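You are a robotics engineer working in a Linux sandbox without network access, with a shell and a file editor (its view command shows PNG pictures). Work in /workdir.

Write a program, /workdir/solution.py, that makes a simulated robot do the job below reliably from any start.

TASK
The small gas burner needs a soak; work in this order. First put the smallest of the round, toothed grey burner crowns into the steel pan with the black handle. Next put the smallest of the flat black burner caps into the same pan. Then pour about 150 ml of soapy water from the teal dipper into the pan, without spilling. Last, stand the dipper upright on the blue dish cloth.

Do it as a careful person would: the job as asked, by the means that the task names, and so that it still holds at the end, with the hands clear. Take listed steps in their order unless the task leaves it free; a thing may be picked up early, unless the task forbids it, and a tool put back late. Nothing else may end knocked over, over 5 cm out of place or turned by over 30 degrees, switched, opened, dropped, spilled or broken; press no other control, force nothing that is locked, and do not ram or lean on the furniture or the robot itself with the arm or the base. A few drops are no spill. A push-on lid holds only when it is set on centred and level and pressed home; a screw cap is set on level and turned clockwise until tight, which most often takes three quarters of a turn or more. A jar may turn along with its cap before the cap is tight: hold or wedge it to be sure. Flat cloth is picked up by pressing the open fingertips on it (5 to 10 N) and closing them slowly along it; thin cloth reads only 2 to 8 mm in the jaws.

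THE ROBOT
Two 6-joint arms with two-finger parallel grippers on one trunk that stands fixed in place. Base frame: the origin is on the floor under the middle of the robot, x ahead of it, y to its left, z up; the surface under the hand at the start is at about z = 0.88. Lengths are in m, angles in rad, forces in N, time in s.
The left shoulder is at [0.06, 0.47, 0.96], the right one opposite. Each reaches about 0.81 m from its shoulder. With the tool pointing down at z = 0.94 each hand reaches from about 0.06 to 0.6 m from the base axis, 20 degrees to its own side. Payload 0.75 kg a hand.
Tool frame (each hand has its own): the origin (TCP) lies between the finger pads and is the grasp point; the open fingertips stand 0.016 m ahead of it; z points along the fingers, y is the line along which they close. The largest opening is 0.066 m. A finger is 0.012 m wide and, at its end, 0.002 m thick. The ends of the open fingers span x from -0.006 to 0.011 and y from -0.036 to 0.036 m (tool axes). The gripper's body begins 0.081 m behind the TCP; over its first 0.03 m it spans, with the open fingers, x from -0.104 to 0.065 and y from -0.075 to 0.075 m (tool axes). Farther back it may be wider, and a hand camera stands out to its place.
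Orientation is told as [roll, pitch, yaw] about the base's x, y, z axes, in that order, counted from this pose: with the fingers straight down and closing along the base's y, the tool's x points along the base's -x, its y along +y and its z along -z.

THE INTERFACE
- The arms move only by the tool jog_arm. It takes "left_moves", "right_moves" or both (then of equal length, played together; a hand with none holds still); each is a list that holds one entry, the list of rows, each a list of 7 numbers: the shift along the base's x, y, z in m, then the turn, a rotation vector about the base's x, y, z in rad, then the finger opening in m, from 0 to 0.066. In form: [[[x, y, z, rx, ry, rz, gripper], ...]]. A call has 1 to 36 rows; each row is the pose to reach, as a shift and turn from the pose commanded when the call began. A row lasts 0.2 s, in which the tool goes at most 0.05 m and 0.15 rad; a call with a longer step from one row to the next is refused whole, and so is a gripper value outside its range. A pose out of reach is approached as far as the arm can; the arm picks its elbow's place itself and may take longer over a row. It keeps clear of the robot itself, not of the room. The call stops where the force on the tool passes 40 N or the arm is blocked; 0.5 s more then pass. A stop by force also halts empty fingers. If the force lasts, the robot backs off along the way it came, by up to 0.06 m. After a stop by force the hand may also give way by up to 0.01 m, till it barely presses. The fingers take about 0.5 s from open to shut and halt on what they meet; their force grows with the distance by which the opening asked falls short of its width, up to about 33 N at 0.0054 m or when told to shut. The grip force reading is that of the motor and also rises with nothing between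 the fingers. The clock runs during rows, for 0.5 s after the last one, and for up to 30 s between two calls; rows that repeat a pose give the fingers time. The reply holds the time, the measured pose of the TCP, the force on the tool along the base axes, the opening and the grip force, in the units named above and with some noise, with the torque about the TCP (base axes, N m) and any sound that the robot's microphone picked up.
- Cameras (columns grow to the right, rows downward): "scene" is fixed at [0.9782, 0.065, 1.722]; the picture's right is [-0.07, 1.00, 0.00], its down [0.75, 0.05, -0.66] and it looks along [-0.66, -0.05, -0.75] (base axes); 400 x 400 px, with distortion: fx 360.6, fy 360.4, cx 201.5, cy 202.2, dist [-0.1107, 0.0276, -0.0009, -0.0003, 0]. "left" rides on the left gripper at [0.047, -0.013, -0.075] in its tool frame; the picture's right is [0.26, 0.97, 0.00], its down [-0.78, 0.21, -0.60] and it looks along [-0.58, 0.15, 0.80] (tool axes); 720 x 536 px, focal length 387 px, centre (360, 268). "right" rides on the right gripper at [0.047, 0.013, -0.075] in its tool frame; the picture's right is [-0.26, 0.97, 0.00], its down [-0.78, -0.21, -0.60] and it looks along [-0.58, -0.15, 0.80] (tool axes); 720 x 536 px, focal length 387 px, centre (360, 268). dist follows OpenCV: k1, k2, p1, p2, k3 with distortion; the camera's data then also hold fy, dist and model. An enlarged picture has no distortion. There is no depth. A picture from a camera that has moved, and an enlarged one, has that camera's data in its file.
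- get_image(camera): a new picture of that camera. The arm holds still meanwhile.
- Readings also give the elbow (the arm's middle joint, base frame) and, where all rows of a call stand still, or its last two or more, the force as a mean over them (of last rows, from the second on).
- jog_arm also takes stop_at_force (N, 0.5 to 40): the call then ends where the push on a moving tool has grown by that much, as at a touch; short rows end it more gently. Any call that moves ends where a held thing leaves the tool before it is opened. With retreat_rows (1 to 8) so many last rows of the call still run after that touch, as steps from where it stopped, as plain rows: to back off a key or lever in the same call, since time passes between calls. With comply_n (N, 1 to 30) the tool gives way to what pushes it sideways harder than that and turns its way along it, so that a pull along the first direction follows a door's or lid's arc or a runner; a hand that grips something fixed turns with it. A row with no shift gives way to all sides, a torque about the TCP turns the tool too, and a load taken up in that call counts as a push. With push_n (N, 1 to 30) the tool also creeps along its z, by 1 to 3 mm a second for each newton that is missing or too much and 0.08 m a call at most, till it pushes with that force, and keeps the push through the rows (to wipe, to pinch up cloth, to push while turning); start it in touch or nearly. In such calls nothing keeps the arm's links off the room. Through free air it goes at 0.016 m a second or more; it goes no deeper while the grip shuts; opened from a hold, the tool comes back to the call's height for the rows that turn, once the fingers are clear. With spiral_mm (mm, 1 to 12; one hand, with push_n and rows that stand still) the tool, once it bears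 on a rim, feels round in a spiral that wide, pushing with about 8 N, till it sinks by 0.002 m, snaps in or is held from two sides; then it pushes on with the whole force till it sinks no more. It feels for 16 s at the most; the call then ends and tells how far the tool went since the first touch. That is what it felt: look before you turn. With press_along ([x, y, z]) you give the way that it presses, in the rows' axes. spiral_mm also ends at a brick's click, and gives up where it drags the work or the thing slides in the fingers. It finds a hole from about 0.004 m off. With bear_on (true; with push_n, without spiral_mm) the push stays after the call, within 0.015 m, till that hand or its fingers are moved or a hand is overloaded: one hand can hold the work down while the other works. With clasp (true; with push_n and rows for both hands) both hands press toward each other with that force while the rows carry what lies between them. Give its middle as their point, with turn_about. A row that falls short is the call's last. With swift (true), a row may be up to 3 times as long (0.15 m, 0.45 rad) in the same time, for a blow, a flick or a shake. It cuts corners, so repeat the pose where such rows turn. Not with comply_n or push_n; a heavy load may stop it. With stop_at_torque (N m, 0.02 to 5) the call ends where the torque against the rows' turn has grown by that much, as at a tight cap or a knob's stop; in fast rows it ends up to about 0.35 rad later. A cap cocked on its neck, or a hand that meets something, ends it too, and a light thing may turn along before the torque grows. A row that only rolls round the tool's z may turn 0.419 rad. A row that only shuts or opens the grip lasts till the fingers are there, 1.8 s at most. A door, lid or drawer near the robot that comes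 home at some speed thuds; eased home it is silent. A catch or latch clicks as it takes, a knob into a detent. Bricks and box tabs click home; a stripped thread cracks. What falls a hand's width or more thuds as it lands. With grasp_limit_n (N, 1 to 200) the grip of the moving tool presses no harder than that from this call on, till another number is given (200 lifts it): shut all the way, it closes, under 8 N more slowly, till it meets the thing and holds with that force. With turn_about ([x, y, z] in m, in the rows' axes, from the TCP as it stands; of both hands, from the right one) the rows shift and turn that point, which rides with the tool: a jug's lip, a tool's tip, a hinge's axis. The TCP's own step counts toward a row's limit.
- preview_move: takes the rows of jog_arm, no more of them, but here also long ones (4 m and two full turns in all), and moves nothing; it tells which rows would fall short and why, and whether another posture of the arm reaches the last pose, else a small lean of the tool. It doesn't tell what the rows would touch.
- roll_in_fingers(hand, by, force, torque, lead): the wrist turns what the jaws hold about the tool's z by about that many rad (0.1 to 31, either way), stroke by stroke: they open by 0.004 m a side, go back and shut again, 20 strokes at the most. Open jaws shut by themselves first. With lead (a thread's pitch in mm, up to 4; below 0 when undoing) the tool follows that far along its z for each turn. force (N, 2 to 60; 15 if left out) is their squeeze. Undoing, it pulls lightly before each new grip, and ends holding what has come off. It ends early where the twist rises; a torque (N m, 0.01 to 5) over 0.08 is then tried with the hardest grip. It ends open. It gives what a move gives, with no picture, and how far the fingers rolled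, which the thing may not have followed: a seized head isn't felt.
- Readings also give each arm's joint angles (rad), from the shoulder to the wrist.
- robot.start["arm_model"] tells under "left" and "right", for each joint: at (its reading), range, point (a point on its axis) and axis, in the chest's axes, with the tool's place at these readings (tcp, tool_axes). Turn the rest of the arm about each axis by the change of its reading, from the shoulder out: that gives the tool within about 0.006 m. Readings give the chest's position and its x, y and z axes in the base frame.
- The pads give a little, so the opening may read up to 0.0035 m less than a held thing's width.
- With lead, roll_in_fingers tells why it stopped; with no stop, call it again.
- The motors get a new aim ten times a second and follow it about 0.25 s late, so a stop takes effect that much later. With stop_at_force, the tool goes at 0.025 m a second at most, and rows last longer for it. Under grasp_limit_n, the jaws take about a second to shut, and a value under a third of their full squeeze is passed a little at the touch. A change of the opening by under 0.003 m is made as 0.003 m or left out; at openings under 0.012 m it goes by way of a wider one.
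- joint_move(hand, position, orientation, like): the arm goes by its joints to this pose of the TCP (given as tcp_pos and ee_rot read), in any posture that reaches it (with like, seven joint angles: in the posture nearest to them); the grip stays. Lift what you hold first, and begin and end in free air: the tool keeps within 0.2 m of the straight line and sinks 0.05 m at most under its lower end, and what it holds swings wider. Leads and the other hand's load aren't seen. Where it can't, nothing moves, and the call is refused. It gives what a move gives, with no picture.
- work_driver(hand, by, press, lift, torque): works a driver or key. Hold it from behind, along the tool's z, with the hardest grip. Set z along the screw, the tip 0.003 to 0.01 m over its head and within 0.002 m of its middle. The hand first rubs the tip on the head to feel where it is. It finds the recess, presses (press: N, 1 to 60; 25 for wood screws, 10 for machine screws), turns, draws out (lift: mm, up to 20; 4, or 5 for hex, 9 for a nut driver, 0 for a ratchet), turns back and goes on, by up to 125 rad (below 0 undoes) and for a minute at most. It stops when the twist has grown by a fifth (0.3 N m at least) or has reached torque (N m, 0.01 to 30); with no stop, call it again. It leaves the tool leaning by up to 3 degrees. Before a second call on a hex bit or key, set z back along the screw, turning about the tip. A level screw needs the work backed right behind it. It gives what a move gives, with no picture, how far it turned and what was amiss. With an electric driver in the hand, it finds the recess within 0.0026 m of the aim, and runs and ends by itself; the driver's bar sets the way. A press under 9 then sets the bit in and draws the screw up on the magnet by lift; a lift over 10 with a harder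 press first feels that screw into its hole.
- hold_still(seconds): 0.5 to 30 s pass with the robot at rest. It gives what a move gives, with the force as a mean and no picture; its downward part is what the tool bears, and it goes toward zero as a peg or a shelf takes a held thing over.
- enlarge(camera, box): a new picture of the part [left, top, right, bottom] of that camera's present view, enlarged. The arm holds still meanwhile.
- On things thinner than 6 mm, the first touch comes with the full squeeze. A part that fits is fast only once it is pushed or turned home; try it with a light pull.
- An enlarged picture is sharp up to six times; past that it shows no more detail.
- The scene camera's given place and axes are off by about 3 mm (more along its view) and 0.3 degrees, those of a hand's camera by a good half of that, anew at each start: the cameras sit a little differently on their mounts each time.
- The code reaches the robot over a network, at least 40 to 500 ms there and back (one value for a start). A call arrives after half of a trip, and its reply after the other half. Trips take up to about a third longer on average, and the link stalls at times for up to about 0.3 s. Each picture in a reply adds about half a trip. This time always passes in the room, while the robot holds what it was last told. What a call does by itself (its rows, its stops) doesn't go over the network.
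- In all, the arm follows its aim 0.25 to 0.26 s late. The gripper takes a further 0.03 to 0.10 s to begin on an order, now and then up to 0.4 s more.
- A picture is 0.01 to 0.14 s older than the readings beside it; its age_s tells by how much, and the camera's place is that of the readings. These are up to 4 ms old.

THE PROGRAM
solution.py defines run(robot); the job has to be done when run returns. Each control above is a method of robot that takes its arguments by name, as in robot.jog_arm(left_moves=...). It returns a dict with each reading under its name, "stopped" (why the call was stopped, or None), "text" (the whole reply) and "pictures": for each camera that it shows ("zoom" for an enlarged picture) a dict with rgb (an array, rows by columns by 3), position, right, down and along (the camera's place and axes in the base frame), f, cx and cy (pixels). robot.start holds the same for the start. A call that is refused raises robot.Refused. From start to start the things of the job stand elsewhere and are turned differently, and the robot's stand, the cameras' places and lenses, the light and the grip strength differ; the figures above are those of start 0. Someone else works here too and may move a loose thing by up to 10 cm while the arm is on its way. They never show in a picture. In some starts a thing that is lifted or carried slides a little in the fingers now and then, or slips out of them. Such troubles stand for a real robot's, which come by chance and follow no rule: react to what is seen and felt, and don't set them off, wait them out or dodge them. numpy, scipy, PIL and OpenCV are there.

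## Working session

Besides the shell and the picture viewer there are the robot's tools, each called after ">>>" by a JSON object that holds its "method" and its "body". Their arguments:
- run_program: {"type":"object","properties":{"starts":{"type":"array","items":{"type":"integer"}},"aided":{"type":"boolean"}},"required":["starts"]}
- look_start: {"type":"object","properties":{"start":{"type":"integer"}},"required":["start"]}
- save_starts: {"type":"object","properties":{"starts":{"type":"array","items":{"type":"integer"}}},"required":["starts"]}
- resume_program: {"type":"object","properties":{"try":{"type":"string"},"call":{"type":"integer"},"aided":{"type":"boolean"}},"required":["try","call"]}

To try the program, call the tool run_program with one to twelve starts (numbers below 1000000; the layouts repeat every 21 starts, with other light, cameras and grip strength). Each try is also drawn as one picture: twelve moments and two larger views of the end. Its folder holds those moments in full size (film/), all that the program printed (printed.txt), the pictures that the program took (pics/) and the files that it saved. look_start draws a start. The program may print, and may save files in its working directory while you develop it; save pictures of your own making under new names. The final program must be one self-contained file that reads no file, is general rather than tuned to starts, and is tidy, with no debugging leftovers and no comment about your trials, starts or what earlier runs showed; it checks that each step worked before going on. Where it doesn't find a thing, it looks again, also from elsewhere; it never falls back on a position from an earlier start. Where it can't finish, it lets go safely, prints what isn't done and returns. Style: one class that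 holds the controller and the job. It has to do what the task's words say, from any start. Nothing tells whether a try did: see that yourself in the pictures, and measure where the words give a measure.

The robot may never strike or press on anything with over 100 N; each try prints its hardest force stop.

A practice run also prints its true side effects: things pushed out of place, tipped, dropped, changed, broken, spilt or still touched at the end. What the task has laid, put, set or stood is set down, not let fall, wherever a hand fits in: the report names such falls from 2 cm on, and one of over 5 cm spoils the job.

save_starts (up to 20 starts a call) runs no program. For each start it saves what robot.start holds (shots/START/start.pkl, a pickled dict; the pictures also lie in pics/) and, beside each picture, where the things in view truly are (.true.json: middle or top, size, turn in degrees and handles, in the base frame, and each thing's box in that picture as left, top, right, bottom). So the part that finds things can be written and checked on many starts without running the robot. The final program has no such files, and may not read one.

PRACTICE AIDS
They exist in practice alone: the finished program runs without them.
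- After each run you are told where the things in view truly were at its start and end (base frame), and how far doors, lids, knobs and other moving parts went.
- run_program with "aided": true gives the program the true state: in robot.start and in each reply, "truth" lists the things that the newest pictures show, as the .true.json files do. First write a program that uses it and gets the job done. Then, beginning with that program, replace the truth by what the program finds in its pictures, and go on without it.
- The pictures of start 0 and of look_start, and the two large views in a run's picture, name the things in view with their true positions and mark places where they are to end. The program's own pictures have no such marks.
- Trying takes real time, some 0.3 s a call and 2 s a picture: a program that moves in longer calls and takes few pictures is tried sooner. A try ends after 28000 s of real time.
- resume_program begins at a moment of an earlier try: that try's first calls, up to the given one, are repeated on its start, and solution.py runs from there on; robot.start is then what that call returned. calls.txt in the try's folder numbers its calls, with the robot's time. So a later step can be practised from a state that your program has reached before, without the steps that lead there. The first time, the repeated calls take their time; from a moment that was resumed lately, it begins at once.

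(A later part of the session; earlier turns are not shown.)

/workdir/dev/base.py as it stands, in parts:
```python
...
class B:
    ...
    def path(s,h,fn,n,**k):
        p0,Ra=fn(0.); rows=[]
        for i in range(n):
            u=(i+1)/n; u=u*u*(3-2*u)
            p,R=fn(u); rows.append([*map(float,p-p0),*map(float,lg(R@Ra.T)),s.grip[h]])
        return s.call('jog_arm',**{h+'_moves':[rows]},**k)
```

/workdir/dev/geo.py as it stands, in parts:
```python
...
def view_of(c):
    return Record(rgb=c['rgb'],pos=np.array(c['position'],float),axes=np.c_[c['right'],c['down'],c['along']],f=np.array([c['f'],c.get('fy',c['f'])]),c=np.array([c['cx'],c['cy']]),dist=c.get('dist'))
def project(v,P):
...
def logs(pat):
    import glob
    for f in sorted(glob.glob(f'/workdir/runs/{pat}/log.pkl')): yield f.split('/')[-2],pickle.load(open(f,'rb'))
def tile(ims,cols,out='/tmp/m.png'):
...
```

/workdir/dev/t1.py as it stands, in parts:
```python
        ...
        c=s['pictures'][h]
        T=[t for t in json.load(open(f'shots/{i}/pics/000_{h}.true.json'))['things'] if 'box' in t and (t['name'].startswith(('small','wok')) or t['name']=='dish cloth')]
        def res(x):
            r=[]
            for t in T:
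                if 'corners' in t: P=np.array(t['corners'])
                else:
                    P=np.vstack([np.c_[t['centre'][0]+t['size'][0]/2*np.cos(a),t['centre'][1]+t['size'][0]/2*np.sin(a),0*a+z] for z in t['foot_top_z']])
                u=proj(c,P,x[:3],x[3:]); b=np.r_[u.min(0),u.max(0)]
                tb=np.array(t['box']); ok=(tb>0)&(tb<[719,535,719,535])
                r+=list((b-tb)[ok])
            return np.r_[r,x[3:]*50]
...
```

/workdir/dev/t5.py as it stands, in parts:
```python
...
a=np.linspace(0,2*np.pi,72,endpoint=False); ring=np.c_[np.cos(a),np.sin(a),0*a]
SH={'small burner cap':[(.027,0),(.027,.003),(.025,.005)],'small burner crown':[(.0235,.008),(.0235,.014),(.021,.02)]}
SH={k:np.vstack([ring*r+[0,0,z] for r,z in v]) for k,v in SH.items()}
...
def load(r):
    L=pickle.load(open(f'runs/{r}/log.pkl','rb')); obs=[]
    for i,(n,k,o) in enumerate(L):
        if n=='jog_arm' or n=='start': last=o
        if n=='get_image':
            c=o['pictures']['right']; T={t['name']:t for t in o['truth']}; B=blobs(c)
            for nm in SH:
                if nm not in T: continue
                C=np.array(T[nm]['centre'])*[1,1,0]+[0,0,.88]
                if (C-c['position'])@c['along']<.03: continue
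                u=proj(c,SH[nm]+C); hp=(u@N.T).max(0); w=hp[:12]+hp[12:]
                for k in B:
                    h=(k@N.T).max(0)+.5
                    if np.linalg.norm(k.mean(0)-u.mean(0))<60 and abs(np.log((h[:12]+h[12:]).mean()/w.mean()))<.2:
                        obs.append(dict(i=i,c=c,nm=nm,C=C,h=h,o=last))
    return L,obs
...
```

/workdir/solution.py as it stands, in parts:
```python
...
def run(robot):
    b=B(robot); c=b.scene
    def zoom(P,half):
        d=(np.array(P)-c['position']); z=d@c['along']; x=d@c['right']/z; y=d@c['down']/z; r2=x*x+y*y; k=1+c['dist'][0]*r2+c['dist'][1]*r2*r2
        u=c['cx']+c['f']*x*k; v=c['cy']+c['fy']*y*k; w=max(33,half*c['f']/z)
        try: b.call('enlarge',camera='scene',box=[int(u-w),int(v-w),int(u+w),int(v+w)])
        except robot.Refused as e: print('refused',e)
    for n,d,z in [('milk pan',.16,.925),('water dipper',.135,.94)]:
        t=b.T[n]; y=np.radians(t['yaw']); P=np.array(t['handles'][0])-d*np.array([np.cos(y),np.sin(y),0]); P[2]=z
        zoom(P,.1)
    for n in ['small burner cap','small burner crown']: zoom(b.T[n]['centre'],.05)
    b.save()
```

View /tmp/m.png

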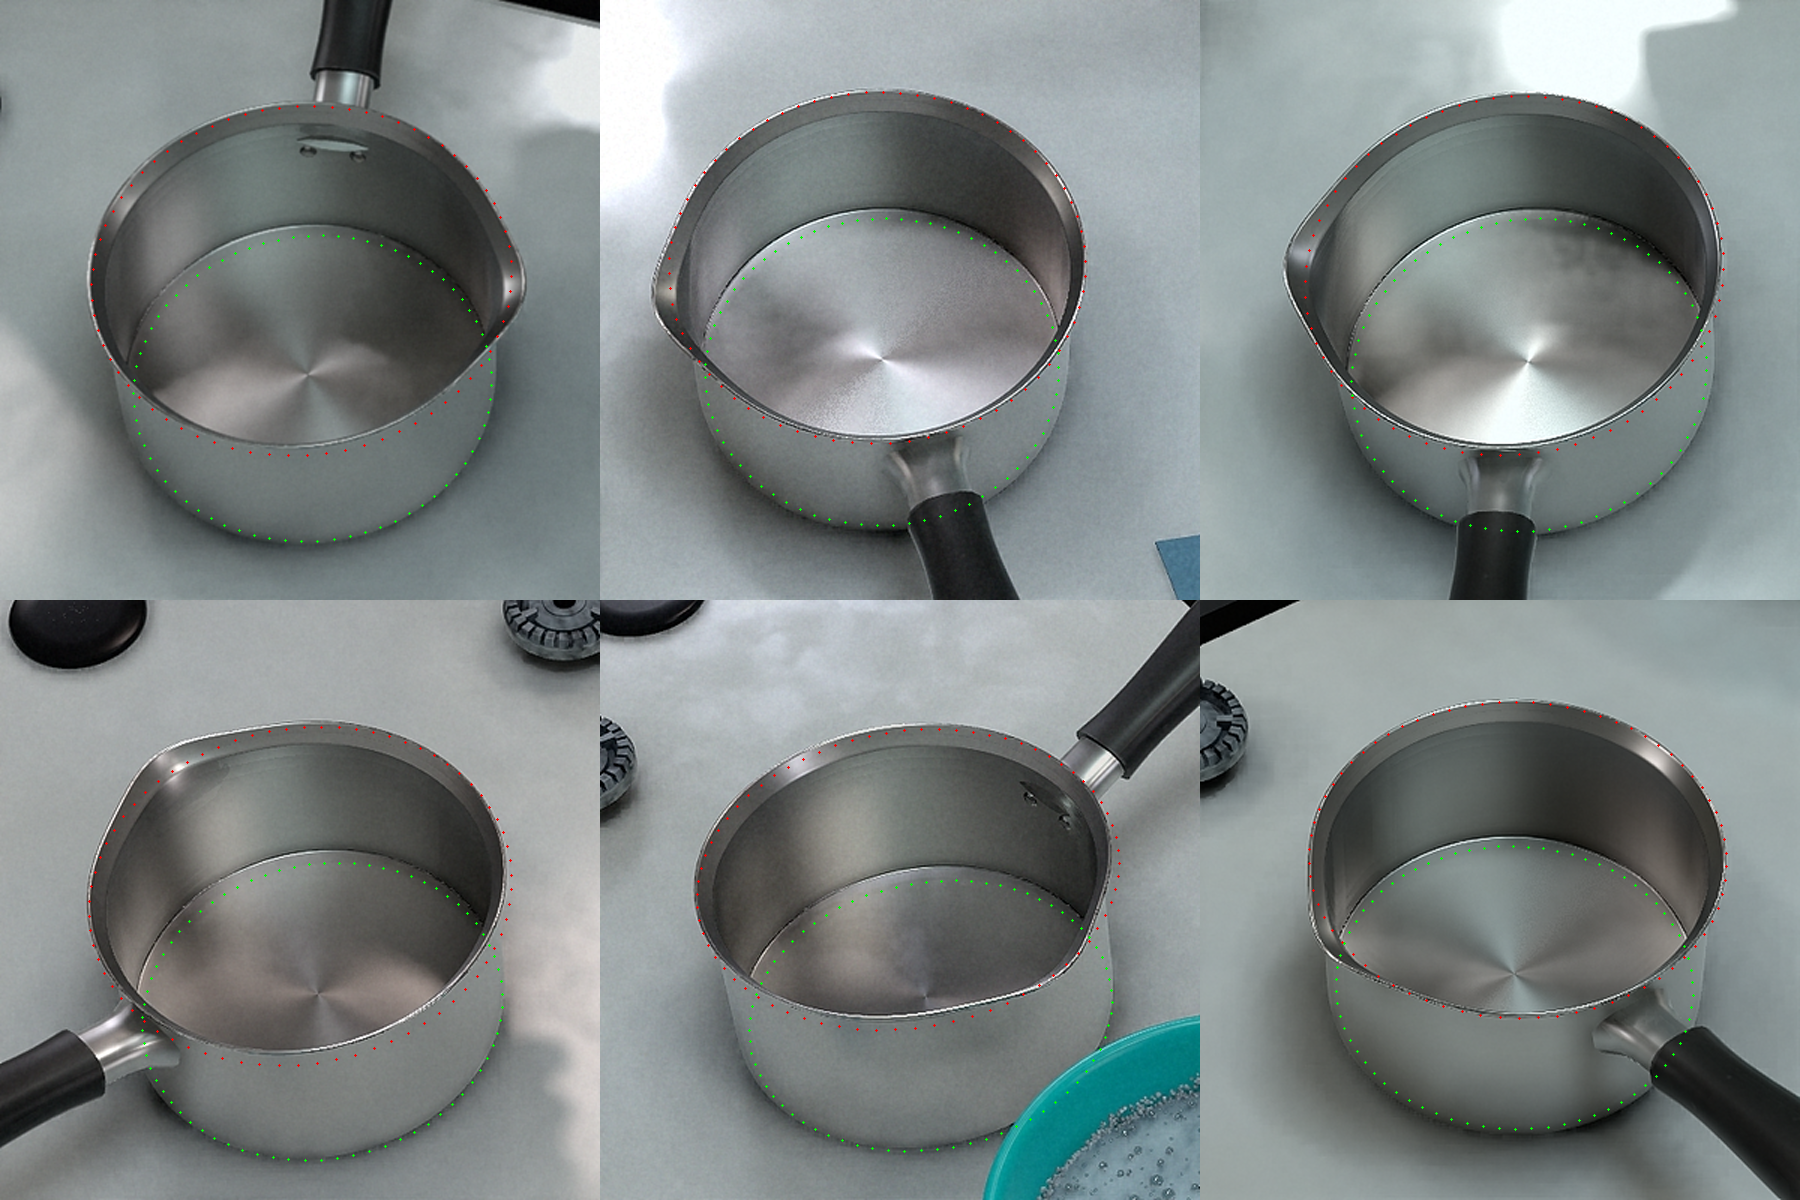

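```bash
cd /workdir; cat > dev/p_head.py <<'E'
"""Puts the small burner's crown and cap into the pan, pours 150 ml of soapy water on them
and stands the dipper on the dish cloth."""
from types import SimpleNamespace as Record

import cv2
import numpy as np
from scipy.optimize import brentq, least_squares
from scipy.spatial.transform import Rotation

TABLE = 0.88
UP = np.array([0.0, 0.0, 1.0])
TOOL_DOWN = np.diag([-1.0, 1.0, -1.0])
norm = np.linalg.norm


# ---------------------------------------------------------------- geometry

def turn(vector):
    return Rotation.from_rotvec(vector).as_matrix()


def turn_vector(matrix):
    return Rotation.from_matrix(matrix).as_rotvec()


def heading(angle):
    angle = np.asarray(angle, float)
    return np.stack([np.cos(angle), np.sin(angle), 0 * angle], -1)


def wrap(angle):
    return (angle + np.pi) % (2 * np.pi) - np.pi


def pose(position, rotation=np.eye(3)):
    matrix = np.eye(4)
    matrix[:3, :3], matrix[:3, 3] = rotation, position
    return matrix


def standing(position, yaw=0.0):
    return pose([position[0], position[1], TABLE], turn(UP * yaw))


def yaw_of(frame):
    return np.arctan2(frame[1, 0], frame[0, 0])


def apply(frame, points):
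    return points @ frame[:3, :3].T + frame[:3, 3]


def rings(*radius_and_height, count=72):
    circle = heading(np.arange(count) * 2 * np.pi / count)
    return np.vstack([circle * radius + UP * height for radius, height in radius_and_height])


# ---------------------------------------------------------------- pictures

def view_of(picture):
    axes = np.c_[picture['right'], picture['down'], picture['along']]
    return Record(rgb=picture['rgb'], frame=pose(picture['position'], Rotation.from_matrix(axes).as_matrix()),
                  focal=np.array([picture['f'], picture.get('fy', picture['f'])]),
                  centre=np.array([picture['cx'], picture['cy']]), dist=picture.get('dist', (0, 0)))


def project(view, points):
    local = (points - view.frame[:3, 3]) @ view.frame[:3, :3]
    ray = local[..., :2] / np.maximum(local[..., 2:], 1e-3)
    square = np.minimum((ray ** 2).sum(-1, keepdims=True), 1.5)
    return ray * (1 + view.dist[0] * square + view.dist[1] * square ** 2) * view.focal + view.centre


def sample(image, pixels):
    pixels = np.clip(pixels - 0.5, -1e4, 1e4).astype(np.float32)
    return cv2.remap(image, pixels[..., 0], pixels[..., 1], cv2.INTER_LINEAR, borderMode=cv2.BORDER_REPLICATE)


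def from_above(view, image, middle, half, step):
    """The image as it would lie in the level plane through `middle`, and the place of each cell."""
    span = np.arange(-half, half + 1e-9, step)
    cells = np.stack(np.broadcast_arrays(middle[0] + span[:, None], middle[1] + span, middle[2]), -1)
    return sample(image, project(view, cells)), cells


def brightness(view):
    return np.log(view.rgb.mean(2, dtype=np.float32) + 25)


def darkness(view):
    grey = view.rgb.mean(2, dtype=np.float32)
    return -grey / np.percentile(grey, 75)


def tealness(view):
    return view.rgb @ np.float32([-1, 2, -1]) / 120


def ring_score(image, radius, soft, signed):
    """How much of a circle of this radius (in cells) round each cell runs along an edge."""
    smooth = cv2.GaussianBlur(image, (0, 0), 1.0)
    slope = np.gradient(smooth, axis=0) + 1j * np.gradient(smooth, axis=1)
    slope = slope / (np.abs(slope) + soft)
    span = np.arange(-int(radius) - 3, int(radius) + 4)
    offset = span[:, None] + 1j * span
    weight = np.exp(-0.5 * (np.abs(offset) - radius) ** 2)
    outward = offset / np.maximum(np.abs(offset), 1)
    field, kernel = (slope, outward) if signed else (slope ** 2, outward ** 2)
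    kernel = kernel * weight / weight.sum()
    return sum(cv2.filter2D(np.float32(part(field)), -1, np.float32(part(kernel)), borderType=cv2.BORDER_CONSTANT)
               for part in (np.real, np.imag))


def peaks(score, least, spacing):
    top = (score >= cv2.dilate(score, np.ones((2 * spacing + 1,) * 2))) & (score > least)
    return sorted(zip(*np.nonzero(top)), key=lambda cell: -score[cell])


def outline(view, frame, cloud, count):
    """Points of a convex part that lie on its outline in the picture, their pixels and outward normals."""
    pixels = project(view, apply(frame, cloud))
    hull = cv2.convexHull(np.float32(pixels), returnPoints=False)[:, 0]
    hull = np.r_[hull, hull[0]]
    way = np.r_[0, np.cumsum(norm(np.diff(pixels[hull], axis=0), axis=1))]
    stops = np.arange(count) * way[-1] / count
    points = np.stack([np.interp(stops, way, axis) for axis in cloud[hull].T], -1)
    pixels = project(view, apply(frame, points))
    along = np.roll(pixels, -1, 0) - np.roll(pixels, 1, 0)
    return points, pixels, along[:, ::-1] * [1, -1] / (norm(along, axis=1, keepdims=True) + 1e-9)


def edge_offsets(image, pixels, normals, reach, signed):
    """How far along each normal the image falls off most steeply, and by how much it falls there."""
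    steps = np.arange(-int(reach) - 3, int(reach) + 3.1, 0.5)
    profile = sample(image, pixels[:, None] + normals[:, None] * steps[:, None])
    fall = profile[:, :-6] - profile[:, 6:]
    if not signed:
        fall = cv2.GaussianBlur(np.abs(fall), (7, 1), 0)
    steps = steps[3:-3]
    best = np.argmax(fall * (1 - 0.4 * (steps / steps[-1]) ** 2), axis=1)
    height = fall[np.arange(len(fall)), best]
    weight = np.maximum(fall - 0.6 * height[:, None], 0) * (np.abs(steps - steps[best, None]) <= 2.5) + 1e-12
    return weight @ steps / weight.sum(1), height


def fit(view, kind, frame, spread, reaches=(0.008, 0.004, 0.002, 0.002)):
    """Moves a thing's outline onto the picture's edges. `spread` tells how far it may shift and turn.
    Returns its frame and the share of the outline that was found."""
    image = cv2.GaussianBlur(kind.image(view), (0, 0), 0.8)
    size = np.array(image.shape[::-1])
    scale = norm(frame[:3, 3] - view.frame[:3, 3]) / view.focal[0]
    spread, change = np.asarray(spread, float), np.zeros(6)

    def moved(x):
        return pose(frame[:3, 3] + x[:3] * spread[:3], turn(x[3:] * spread[3:]) @ frame[:3, :3])

    for reach in reaches:
        parts = [outline(view, moved(change), cloud, count) for cloud, count in kind.parts]
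        points, pixels, normals = (np.vstack(column) for column in zip(*parts))
        offsets, falls = edge_offsets(image, pixels, normals, max(reach / scale, 1.5), kind.signed)
        edges = pixels + normals * offsets[:, None]
        seen = (falls > kind.contrast) & np.all((edges > 3) & (edges < size - 3), axis=1)
        seen &= sample(view.free, edges[None])[0] > 0.99 if hasattr(view, 'free') else True
        tolerance = max(reach / 5, 0.5 * scale)

        def misses(x):
            return ((project(view, apply(moved(x), points[seen])) - edges[seen]) * normals[seen]).sum(1) * scale

        def cost(x):
            miss = misses(x) / tolerance
            return np.r_[np.sign(miss) * np.sqrt(np.log1p(miss ** 2)) * 0.7, x]

        change = least_squares(cost, change, max_nfev=15).x
    return moved(change), np.sum(np.abs(misses(change)) < max(0.001, scale)) / len(points)


# ---------------------------------------------------------------- the things

CROWN = Record(name='crown', radius=0.0235, height=0.014, toothed=True, image=darkness, signed=True, contrast=0.06,
               parts=[(rings((0.0225, 0.008), (0.0235, 0.010), (0.0235, 0.014), (0.021, 0.02)), 60)])
CAP = Record(name='cap', radius=0.027, height=0.003, toothed=False, image=darkness, signed=True, contrast=0.08,
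             parts=[(rings((0.027, 0), (0.027, 0.003), (0.025, 0.005)), 60)])
PAN = Record(name='pan', radius=0.068, height=0.072, image=brightness, signed=False, contrast=0.03)
PAN.parts = [(np.vstack([rings((PAN.radius, PAN.height)), [[x, -0.0755 + 60 * x * x, PAN.height] for x in (-.006, 0, .006)]]), 100)]
DIPPER = Record(name='dipper', radius=0.075, height=0.083, image=tealness, signed=True, contrast=0.15)
DIPPER.parts = [(rings((0.075, 0.081), (0.074, 0.085), (0.055, 0.003), (0.052, 0)), 100),
                (np.array([[x, y * w, z] for x, w in ((0.09, 0.011), (0.19, 0.013), (0.207, 0.005)) for y in (-1, 1) for z in (0.079, 0.085)]), 50)]
E
cat > dev/dbg.py <<'E'
import pickle,glob,json,sys
sys.path.insert(0,'/workdir/dev')
import numpy as np,cv2
np.set_printoptions(precision=4,suppress=True,linewidth=180)
def logs(pat):
    for f in sorted(glob.glob(f'/workdir/runs/{pat}/log.pkl')): yield f.split('/')[-2],pickle.load(open(f,'rb'))
def tile(ims,cols,out='/tmp/m.png',w=None):
    if w: ims=[cv2.resize(i,(w,i.shape[0]*w//i.shape[1]),interpolation=cv2.INTER_AREA) for i in ims]
    h=max(i.shape[0] for i in ims); w=max(i.shape[1] for i in ims); rows=(len(ims)+cols-1)//cols
    W=np.zeros((h*rows,w*cols,3),np.uint8)
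    for k,i in enumerate(ims):
        if i.ndim==2: i=np.dstack([i]*3)
        W[k//cols*h:k//cols*h+i.shape[0],k%cols*w:k%cols*w+i.shape[1]]=i
    cv2.imwrite(out,W[...,::-1])
def dots(im,uv,col,k=1):
    for u in np.reshape(uv,(-1,2)):
        if np.all(np.abs(u)<5000): cv2.circle(im,(int(u[0]*k),int(u[1]*k)),1,col,-1)
def label(im,t,row=0): cv2.putText(im,str(t),(3,14+16*row),0,.5,(255,0,0),1)
def hd(a): return np.array([np.cos(a),np.sin(a),0])
def true_things(truth):
    T={t['name']:t for t in truth}; o={}
    for n,k,d in [('milk pan','pan',.16),('water dipper','dipper',.135)]:
        if n in T:
            t=T[n]; y=np.radians(t['yaw']); P=np.array(t['handles'][0])-d*hd(y); P[2]=.88; o[k]=(P,y)
    for n,k in [('small burner cap','cap'),('small burner crown','crown'),('dish cloth','cloth')]:
        if n in T: P=np.array(T[n]['centre']); P[2]=.88; o[k]=(P,0.)
    return o
def shot(s):
    st=pickle.load(open(f'/workdir/shots/{s}/start.pkl','rb'))
    return st,true_things(json.load(open(f'/workdir/shots/{s}/pics/000_scene.true.json'))['things'])
E
cat > /tmp/a.py <<'E'
import sys; sys.path.insert(0,'/workdir/dev')
from dbg import *
from p_head import *
ims=[]
for n,L in list(logs('010*')):
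    T=true_things(L[0][2]['truth']); out=[]; e=np.zeros(3)
    for i,k in [(3,CAP),(4,CROWN),(1,PAN),(2,DIPPER)]:
        v=view_of(L[i][2]['pictures']['zoom']); P,y=T[k.name]
        F,sh=fit(v,k,standing(P+e,y),[.01,.01,1e-6,1e-6,1e-6,.1],(.015,.008,.004,.002,.002))
        d=F[:3,3]-P-e
        if k is CAP: e=d
        G,sh2=fit(v,k,F,[.03,.03,.03,.1,.1,.1],(.003,.002,.002))
        out.append(f'{k.name} {d[0]*1e3:5.1f} {d[1]*1e3:5.1f} {np.degrees(wrap(yaw_of(F)-y)):4.1f} s{sh:.2f}/{sh2:.2f} dz{(G[2,3]-.88)*1e3:5.1f} t{np.degrees(np.arccos(G[2,2])):3.1f}|')
        if k is DIPPER:
            im=cv2.resize(v.rgb,None,fx=1.5,fy=1.5,interpolation=cv2.INTER_CUBIC)
            for c,m in k.parts: dots(im,outline(v,F,c,m)[1],(255,0,0),1.5)
            ims.append(im)
    print(n[-2:],*out)
tile(ims[:6],3)
E
python3 /tmp/a.py
```

```text
21 cap   2.8  -0.2 -8.4 s1.00/1.00 dz-18.9 t0.3| crown  -0.9  -0.5  0.1 s0.65/0.85 dz -3.3 t10.7| pan   0.3  -0.5 -1.1 s0.80/0.81 dz  5.3 t1.8| dipper   1.4   0.3 -1.1 s0.63/0.62 dz  1.7 t0.2|
22 cap  -3.5  -7.8 -4.8 s1.00/1.00 dz-14.4 t0.3| crown  -2.1  -0.6  3.6 s0.72/0.78 dz -2.8 t7.0| pan   0.3   0.9 -4.6 s0.84/0.93 dz -2.0 t0.4| dipper   0.6  -0.6  2.5 s0.57/0.56 dz  2.0 t1.2|
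23 cap   1.0   5.2  4.6 s1.00/1.00 dz-13.7 t0.8| crown  -1.2  -0.0 -2.2 s0.68/0.78 dz -0.8 t5.0| pan  -0.5  -0.3  2.6 s0.78/0.85 dz  8.7 t2.3| dipper  -0.1   0.5 -0.6 s0.55/0.61 dz  5.1 t0.9|
24 cap   4.6   8.9 -6.6 s1.00/1.00 dz-25.7 t0.9| crown   5.0   3.2 -0.3 s0.65/0.77 dz 22.8 t2.4| pan  -0.1  -1.3  4.4 s0.79/0.84 dz -3.4 t1.0| dipper   3.2  -2.6  0.0 s0.67/0.69 dz -1.6 t0.5|
25 cap   0.3   8.9  7.2 s1.00/1.00 dz-20.2 t0.2| crown   2.4   5.4  0.3 s0.53/0.70 dz 22.7 t3.7| pan   1.0  -0.4  1.6 s0.82/0.88 dz  0.9 t1.2| dipper   0.7  -3.0 -1.2 s0.64/0.66 dz -3.5 t0.8|
26 cap   0.6   3.1  6.0 s1.00/1.00 dz-13.8 t0.3| crown  -1.5   1.3  0.6 s0.62/0.80 dz 10.2 t14.9| pan   1.7  -0.8 -2.3 s0.82/0.86 dz  1.5 t1.0| dipper   1.4   0.1 -1.7 s0.61/0.60 dz  1.6 t0.8|
27 cap   3.1   1.0 -8.7 s1.00/1.00 dz-15.5 t0.5| crown   4.6   5.8  0.2 s0.57/0.67 dz 37.0 t2.2| pan   1.2   1.4  1.4 s0.87/0.86 dz  2.2 t0.6| dipper   3.5   3.8 -0.0 s0.65/0.65 dz  3.2 t0.5|
28 cap  -1.8  -1.9 -7.3 s1.00/1.00 dz -9.3 t0.8| crown  -2.0   1.7 -2.3 s0.82/0.80 dz -2.6 t3.1| pan   0.7   1.5 -4.6 s0.86/0.91 dz  2.1 t1.7| dipper   0.9   2.4 -0.9 s0.52/0.65 dz  7.4 t0.9|
29 cap  -1.6   5.4  5.5 s1.00/1.00 dz-11.6 t1.2| crown  -1.0   0.9  2.4 s0.80/0.87 dz -4.6 t0.5| pan  -0.9  -0.8 -0.4 s0.90/0.89 dz  1.3 t0.7| dipper  -2.5  -0.9 -0.0 s0.59/0.59 dz  2.1 t1.3|
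30 cap   1.8  -4.6 -3.9 s1.00/1.00 dz-17.9 t0.1| crown  -0.4   0.6 -3.5 s0.70/0.63 dz -5.0 t7.0| pan   2.1  -1.3 -2.5 s0.91/0.88 dz -1.6 t0.4| dipper   3.4  -3.0  0.2 s0.51/0.65 dz -2.9 t1.2|
31 cap  -2.9   5.2  8.6 s1.00/1.00 dz-13.2 t0.1| crown  -1.6  -1.4 -0.1 s0.53/0.62 dz  3.2 t12.3| pan   0.1  -0.4  1.5 s0.81/0.79 dz  4.1 t0.6| dipper   0.5  -0.1 -0.7 s0.53/0.65 dz  4.8 t0.8|
32 cap  -7.7   5.6  5.6 s1.00/1.00 dz-17.7 t0.6| crown   2.9   5.9 -0.1 s0.60/0.68 dz 36.4 t4.4| pan   1.0  -0.1  1.3 s0.93/0.93 dz  2.5 t0.6| dipper   2.4   0.1  0.4 s0.61/0.63 dz  3.4 t0.3|
```

View /tmp/m.png

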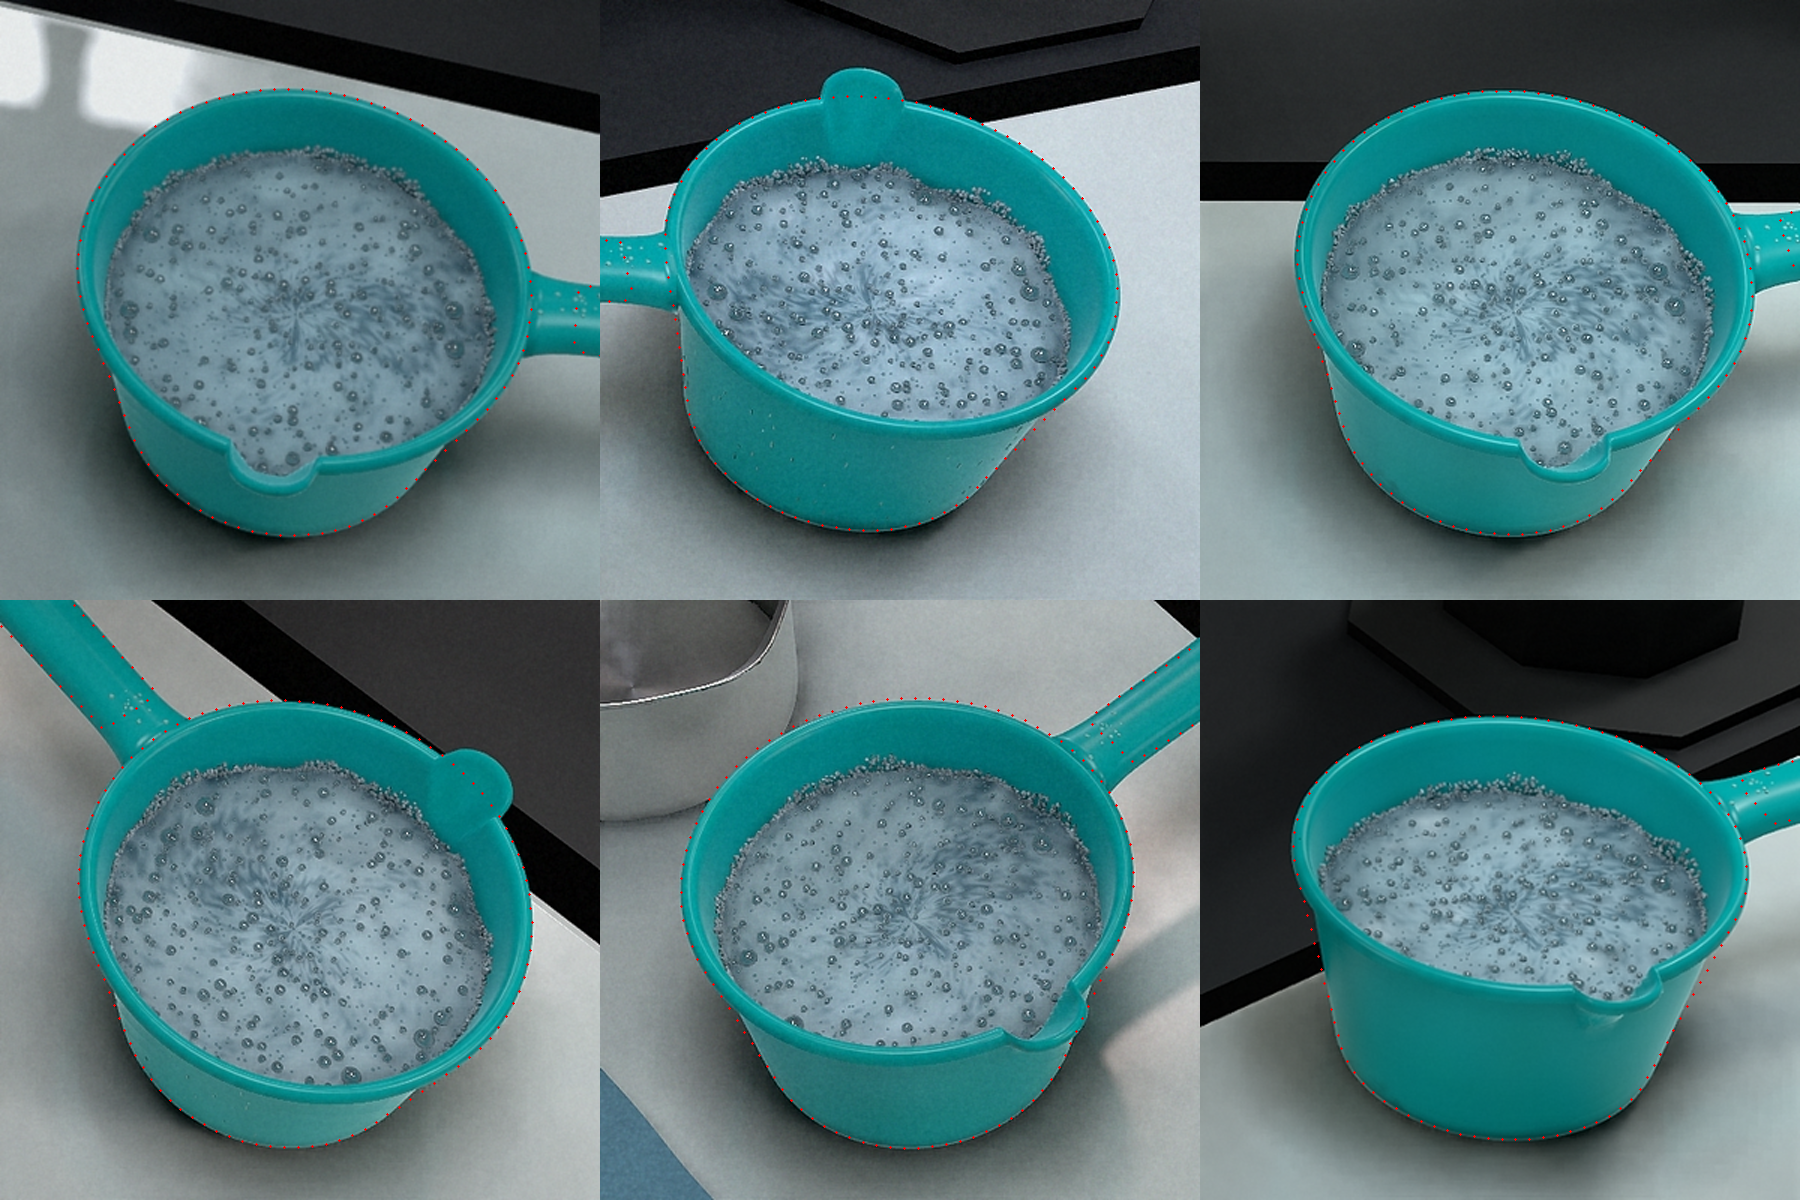

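```bash
cd /workdir; python3 - <<'E'
import re
s=open('dev/p_head.py').read()
a=s.index('def outline('); b=s.index('def edge_offsets')
s=s[:a]+'''def outline(view, frame, parts):
    """Points on the outline of a thing made of convex parts: (own points, pixels, outward normals)."""
    hulls, found = [], []
    for cloud, count in parts:
        corners = project(view, apply(frame, cloud)).astype(np.float32)
        hull = cv2.convexHull(corners, returnPoints=False)[:, 0]
        hulls.append(corners[hull])
        hull = np.r_[hull, hull[0]]
        way = np.r_[0, np.cumsum(norm(np.diff(corners[hull], axis=0), axis=1))]
        stops = np.arange(count) * way[-1] / count
        points = np.stack([np.interp(stops, way, axis) for axis in cloud[hull].T], -1)
        pixels = project(view, apply(frame, points))
        along = np.roll(pixels, -1, 0) - np.roll(pixels, 1, 0)
        found.append(np.c_[points, pixels, along[:, ::-1] * [1, -1] / (norm(along, axis=1, keepdims=True) + 1e-9)])
    found = np.array([row for own, rows in zip(hulls, found) for row in rows
                      if all(hull is own or cv2.pointPolygonTest(hull, tuple(row[3:5]), True) < -2 for hull in hulls)])
    return found[:, :3], found[:, 3:5], found[:, 5:]


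'''+s[b:]
s=s.replace('''        parts = [outline(view, moved(change), cloud, count) for cloud, count in kind.parts]
        points, pixels, normals = (np.vstack(column) for column in zip(*parts))
''','''        points, pixels, normals = outline(view, moved(change), kind.parts)
''')
open('dev/p_head.py','w').write(s)
E
cat > dev/shape.py <<'E'
import sys; sys.path.insert(0,'/workdir/dev')
from dbg import *
from p_head import *
import p_head as H
from scipy.sparse import lil_matrix
def dip(p):
    r,z0,z1,rw,rb,hb,w0,w1,za,zb,zc,zd=p
    return [(rings((r,z0),(r,z1-.001),(r-.0012,z1)),100),(rings((rw,.078),(rb,hb),(rb-hb,0)),100),
            (np.array([[x,y*w,z] for x,w,zs in ((.09,w0,(za,zb)),(.185,w1,(zc,zd))) for y in (-1,1) for z in zs]),60),
            (np.array([[x,y,z] for x,y,z in ((-.012,-.07,.07),(.012,-.07,.07),(-.014,-.072,.086),(.014,-.072,.086),(-.008,-.085,.088),(.008,-.085,.088),(0,-.087,.088))]),4)]
def cap(p): return [(rings((p[0],p[1]),(p[0],p[2]),(p[3],.005)),60)]
def crown(p): return [(rings((p[0],p[1]),(p[2],p[3]),(p[4],.02)),60)]
def pan(p): return [(np.vstack([rings((p[0],p[1])),[[x,-p[2]+40*x*x,p[1]] for x in (-.008,0,.008)]]),100)]
def gather(kind,idx):
    O=[]
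    for n,L in logs('010*'):
        T=true_things(L[0][2]['truth']); v=view_of(L[idx][2]['pictures']['zoom']); P,y=T[kind.name]
        F,sh=fit(v,kind,standing(P,y),[.01,.01,1e-6,1e-6,1e-6,.1],(.015,.008,.004,.002,.002))
        O.append([v,F,True,standing(P,y)])
    for pat in ['003*','004*','005*','006*','008*']:
      for n,L in logs(pat):
        for i,(nm,k,o) in enumerate(L):
            if nm!='get_image' or k['camera']=='scene': continue
            T=true_things(o['truth']); t=[t for t in o['truth'] if kind.name in t['name'] and ('small' in t['name'] or kind in (PAN,DIPPER))]
            if kind.name not in T or t[0].get('tilt',0)>0 or t[0]['foot_top_z'][0]>.881 or (pat=='008*' and i%3): continue
            v=view_of(o['pictures'][k['camera']]); P,y=T[kind.name]
            b=np.array(t[0]['box']); 
            if b[0]<3 or b[2]>717 or (b[1]<3 and kind in (CAP,CROWN)): continue
            best=(None,0)
            for dx in (-.02,0,.02):
              for dy in (-.02,0,.02):
                try: r=fit(v,kind,standing(P+[dx,dy,0],y),[.02,.02,.01,.05,.05,.05],(.015,.008,.004,.002,.002))
                except Exception as e: continue
                if r[1]>best[1]: best=r
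            if best[1]>.45: O.append([v,best[0],False,None])
    return O
name=sys.argv[1]
kind,idx,fn,p0,sg={'dipper':(DIPPER,2,dip,[.0748,.081,.085,.0705,.056,.003,.011,.013,.079,.085,.079,.085],.003),
 'cap':(CAP,3,cap,[.0267,.0005,.003,.025],.001),'crown':(CROWN,4,crown,[.0225,.008,.0235,.014,.021],.002),'pan':(PAN,1,pan,[.068,.072,.076],.002)}[name]
p0=np.array(p0); kind.parts=fn(p0); O=gather(kind,idx); print(len(O)); p=p0.copy()
for it in range(3):
    kind.parts=fn(p); E=[]
    for v,F,sc,_ in O:
        image=cv2.GaussianBlur(kind.image(v),(0,0),.8); scale=norm(F[:3,3]-v.frame[:3,3])/v.focal[0]
        pts,pix,nr=outline(v,F,kind.parts); off,fall=edge_offsets(image,pix,nr,max(1.5,.002/scale),kind.signed); e=pix+nr*off[:,None]
        ok=(fall>kind.contrast)&np.all((e>3)&(e<np.array(image.shape[::-1])-3),1)
        part=np.argmin([np.abs((project(v,apply(F,c))@nr.T).max(0)-(pix*nr).sum(1))+50*(np.min(norm(pts[:,None]-c[None],axis=2),1)>.06) for c,_ in kind.parts],0)
        E.append((e[ok],nr[ok],part[ok],scale))
    m=len(p)
    def mv(F,x): return pose(F[:3,3]+x[:3],turn(x[3:])@F[:3,:3])
    def res(x,sp=False):
        parts=fn(x[:m]); R=[]
        for j,((v,F,sc,Ft),(e,nr,part,scale)) in enumerate(zip(O,E)):
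            G=mv(F,x[m+6*j:m+6*j+6])
            h=np.array([(project(v,apply(G,c))@nr.T).max(0) for c,_ in parts])[part,np.arange(len(part))]
            r=(h-(e*nr).sum(1))*scale/.0004; r=np.sign(r)*np.sqrt(np.log1p(r*r))*.5
            pr=np.r_[(G[:3,3]-Ft[:3,3])/[.006,.006,.003],G[:2,2]/.006] if sc else x[m+6*j:m+6*j+6]/.1
            R.append(np.r_[r,pr,x[m+6*j+5]/.1])
        return R if sp else np.r_[np.concatenate(R),(x[:m]-p0)/sg]
    x=np.r_[p,np.zeros(6*len(O))]; R=res(x,True); S=lil_matrix((sum(map(len,R))+m,len(x))); S[:,:m]=1; a=0
    for j,r in enumerate(R): S[a:a+len(r),m+6*j:m+6*j+6]=1; a+=len(r)
    f=least_squares(res,x,jac_sparsity=S,x_scale='jac',max_nfev=25); p=f.x[:m]
    for j,o in enumerate(O): o[1]=mv(o[1],f.x[m+6*j:m+6*j+6])
    print(p*1000,f.cost/len(f.fun))
kind.parts=fn(p); ims=[]
for v,F,sc,Ft in O[:2]+O[12::max(1,(len(O)-12)//10)][:10]:
    im=v.rgb.copy(); pix=outline(v,F,kind.parts)[1]; dots(im,pix,(255,0,0))
    if kind in (CAP,CROWN):
        c=pix.mean(0); w=int(np.ptp(pix[:,0])*1.4); im=cv2.resize(cv2.getRectSubPix(v.rgb,(w,w),tuple(c-.5)),(400,400),interpolation=cv2.INTER_CUBIC); dots(im,(pix-c)*400/w+200,(255,0,0))
    ims.append(im)
tile(ims,4,f'/tmp/{name}.png',w=450)
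E
(python3 dev/shape.py dipper > /tmp/o1 2>&1 &  python3 dev/shape.py cap > /tmp/o2 2>&1; wait); (python3 dev/shape.py crown > /tmp/o3 2>&1 &  python3 dev/shape.py pan > /tmp/o4 2>&1; wait); tail -n 5 /tmp/o[1-4]
```

```text
==> /tmp/o1 <==
                                          ~~~~~~^^^^^^^^^^
  File "/workdir/dev/shape.py", line 27, in gather
    b=np.array(t[0]['box']);
               ~~~~^^^^^^^
KeyError: 'box'

==> /tmp/o2 <==
                                          ~~~~~~^^^^^^^^^^
  File "/workdir/dev/shape.py", line 27, in gather
    b=np.array(t[0]['box']);
               ~~~~^^^^^^^
KeyError: 'box'

==> /tmp/o3 <==
                                          ~~~~~~^^^^^^^^^^
  File "/workdir/dev/shape.py", line 27, in gather
    b=np.array(t[0]['box']);
               ~~~~^^^^^^^
KeyError: 'box'

==> /tmp/o4 <==
                                          ~~~~~~^^^^^^^^^^
  File "/workdir/dev/shape.py", line 27, in gather
    b=np.array(t[0]['box']);
               ~~~~^^^^^^^
KeyError: 'box'
```

```bash
cd /workdir; python3 - <<'E'
s=open('dev/shape.py').read()
s=s.replace("b=np.array(t[0]['box']); ","u=project(v,apply(standing(P,y),kind.parts[0][0])); b=np.r_[u.min(0),u.max(0)]")
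s=s.replace("if b[0]<3 or b[2]>717 or (b[1]<3 and kind in (CAP,CROWN)): continue","if b[0]<-20 or b[2]>740 or b[3]<60 or b[3]>500 or (b[1]<3 and kind in (CAP,CROWN)): continue")
open('dev/shape.py','w').write(s)
E
export OMP_NUM_THREADS=1 OPENBLAS_NUM_THREADS=1
time (python3 dev/shape.py dipper > /tmp/o1 2>&1 &  python3 dev/shape.py cap > /tmp/o2 2>&1; wait); (python3 dev/shape.py crown > /tmp/o3 2>&1 &  python3 dev/shape.py pan > /tmp/o4 2>&1; wait); tail -n 5 /tmp/o[1-4]
```

```text
==> /tmp/o1 <==
23
[75.21   79.5789 83.6365 70.4702 56.3442  3.7312 11.3047 12.5403 76.8706 83.7667 80.363  86.0838] 0.06398647962054857
[75.3162 78.8953 82.8377 70.836  56.2927  2.7574 11.3692 12.8876 75.1116 82.1996 80.0593 85.778 ] 0.05346965417165037
[75.3283 78.675  82.6272 71.0552 56.2835  2.4957 11.0783 13.1131 74.1932 82.6352 81.5209 86.2785] 0.04794537118113252

==> /tmp/o2 <==
53
[26.5332  0.9659  3.5625 25.2615] 0.02302001575146698
[26.5279  0.8718  3.4991 25.2005] 0.023168609091359038
[26.529  0.831  3.464 25.147] 0.022220508475988467

==> /tmp/o3 <==
32
[22.4078  8.6623 23.6982 14.6269 21.4799] 0.1141769255480355
[22.5758  8.6956 23.6807 14.3824 21.3396] 0.1145727419927199
[22.6183  8.5342 23.6546 14.1387 21.2161] 0.113251118001619

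==> /tmp/o4 <==
33
[68.1124 69.805  75.8564] 0.12779033823029431
[68.1586 69.0275 76.0363] 0.13033468946511437
[68.2161 68.62   75.7419] 0.13033668639118226
real	0m24.300s
user	0m37.629s
sys	0m0.593s
```

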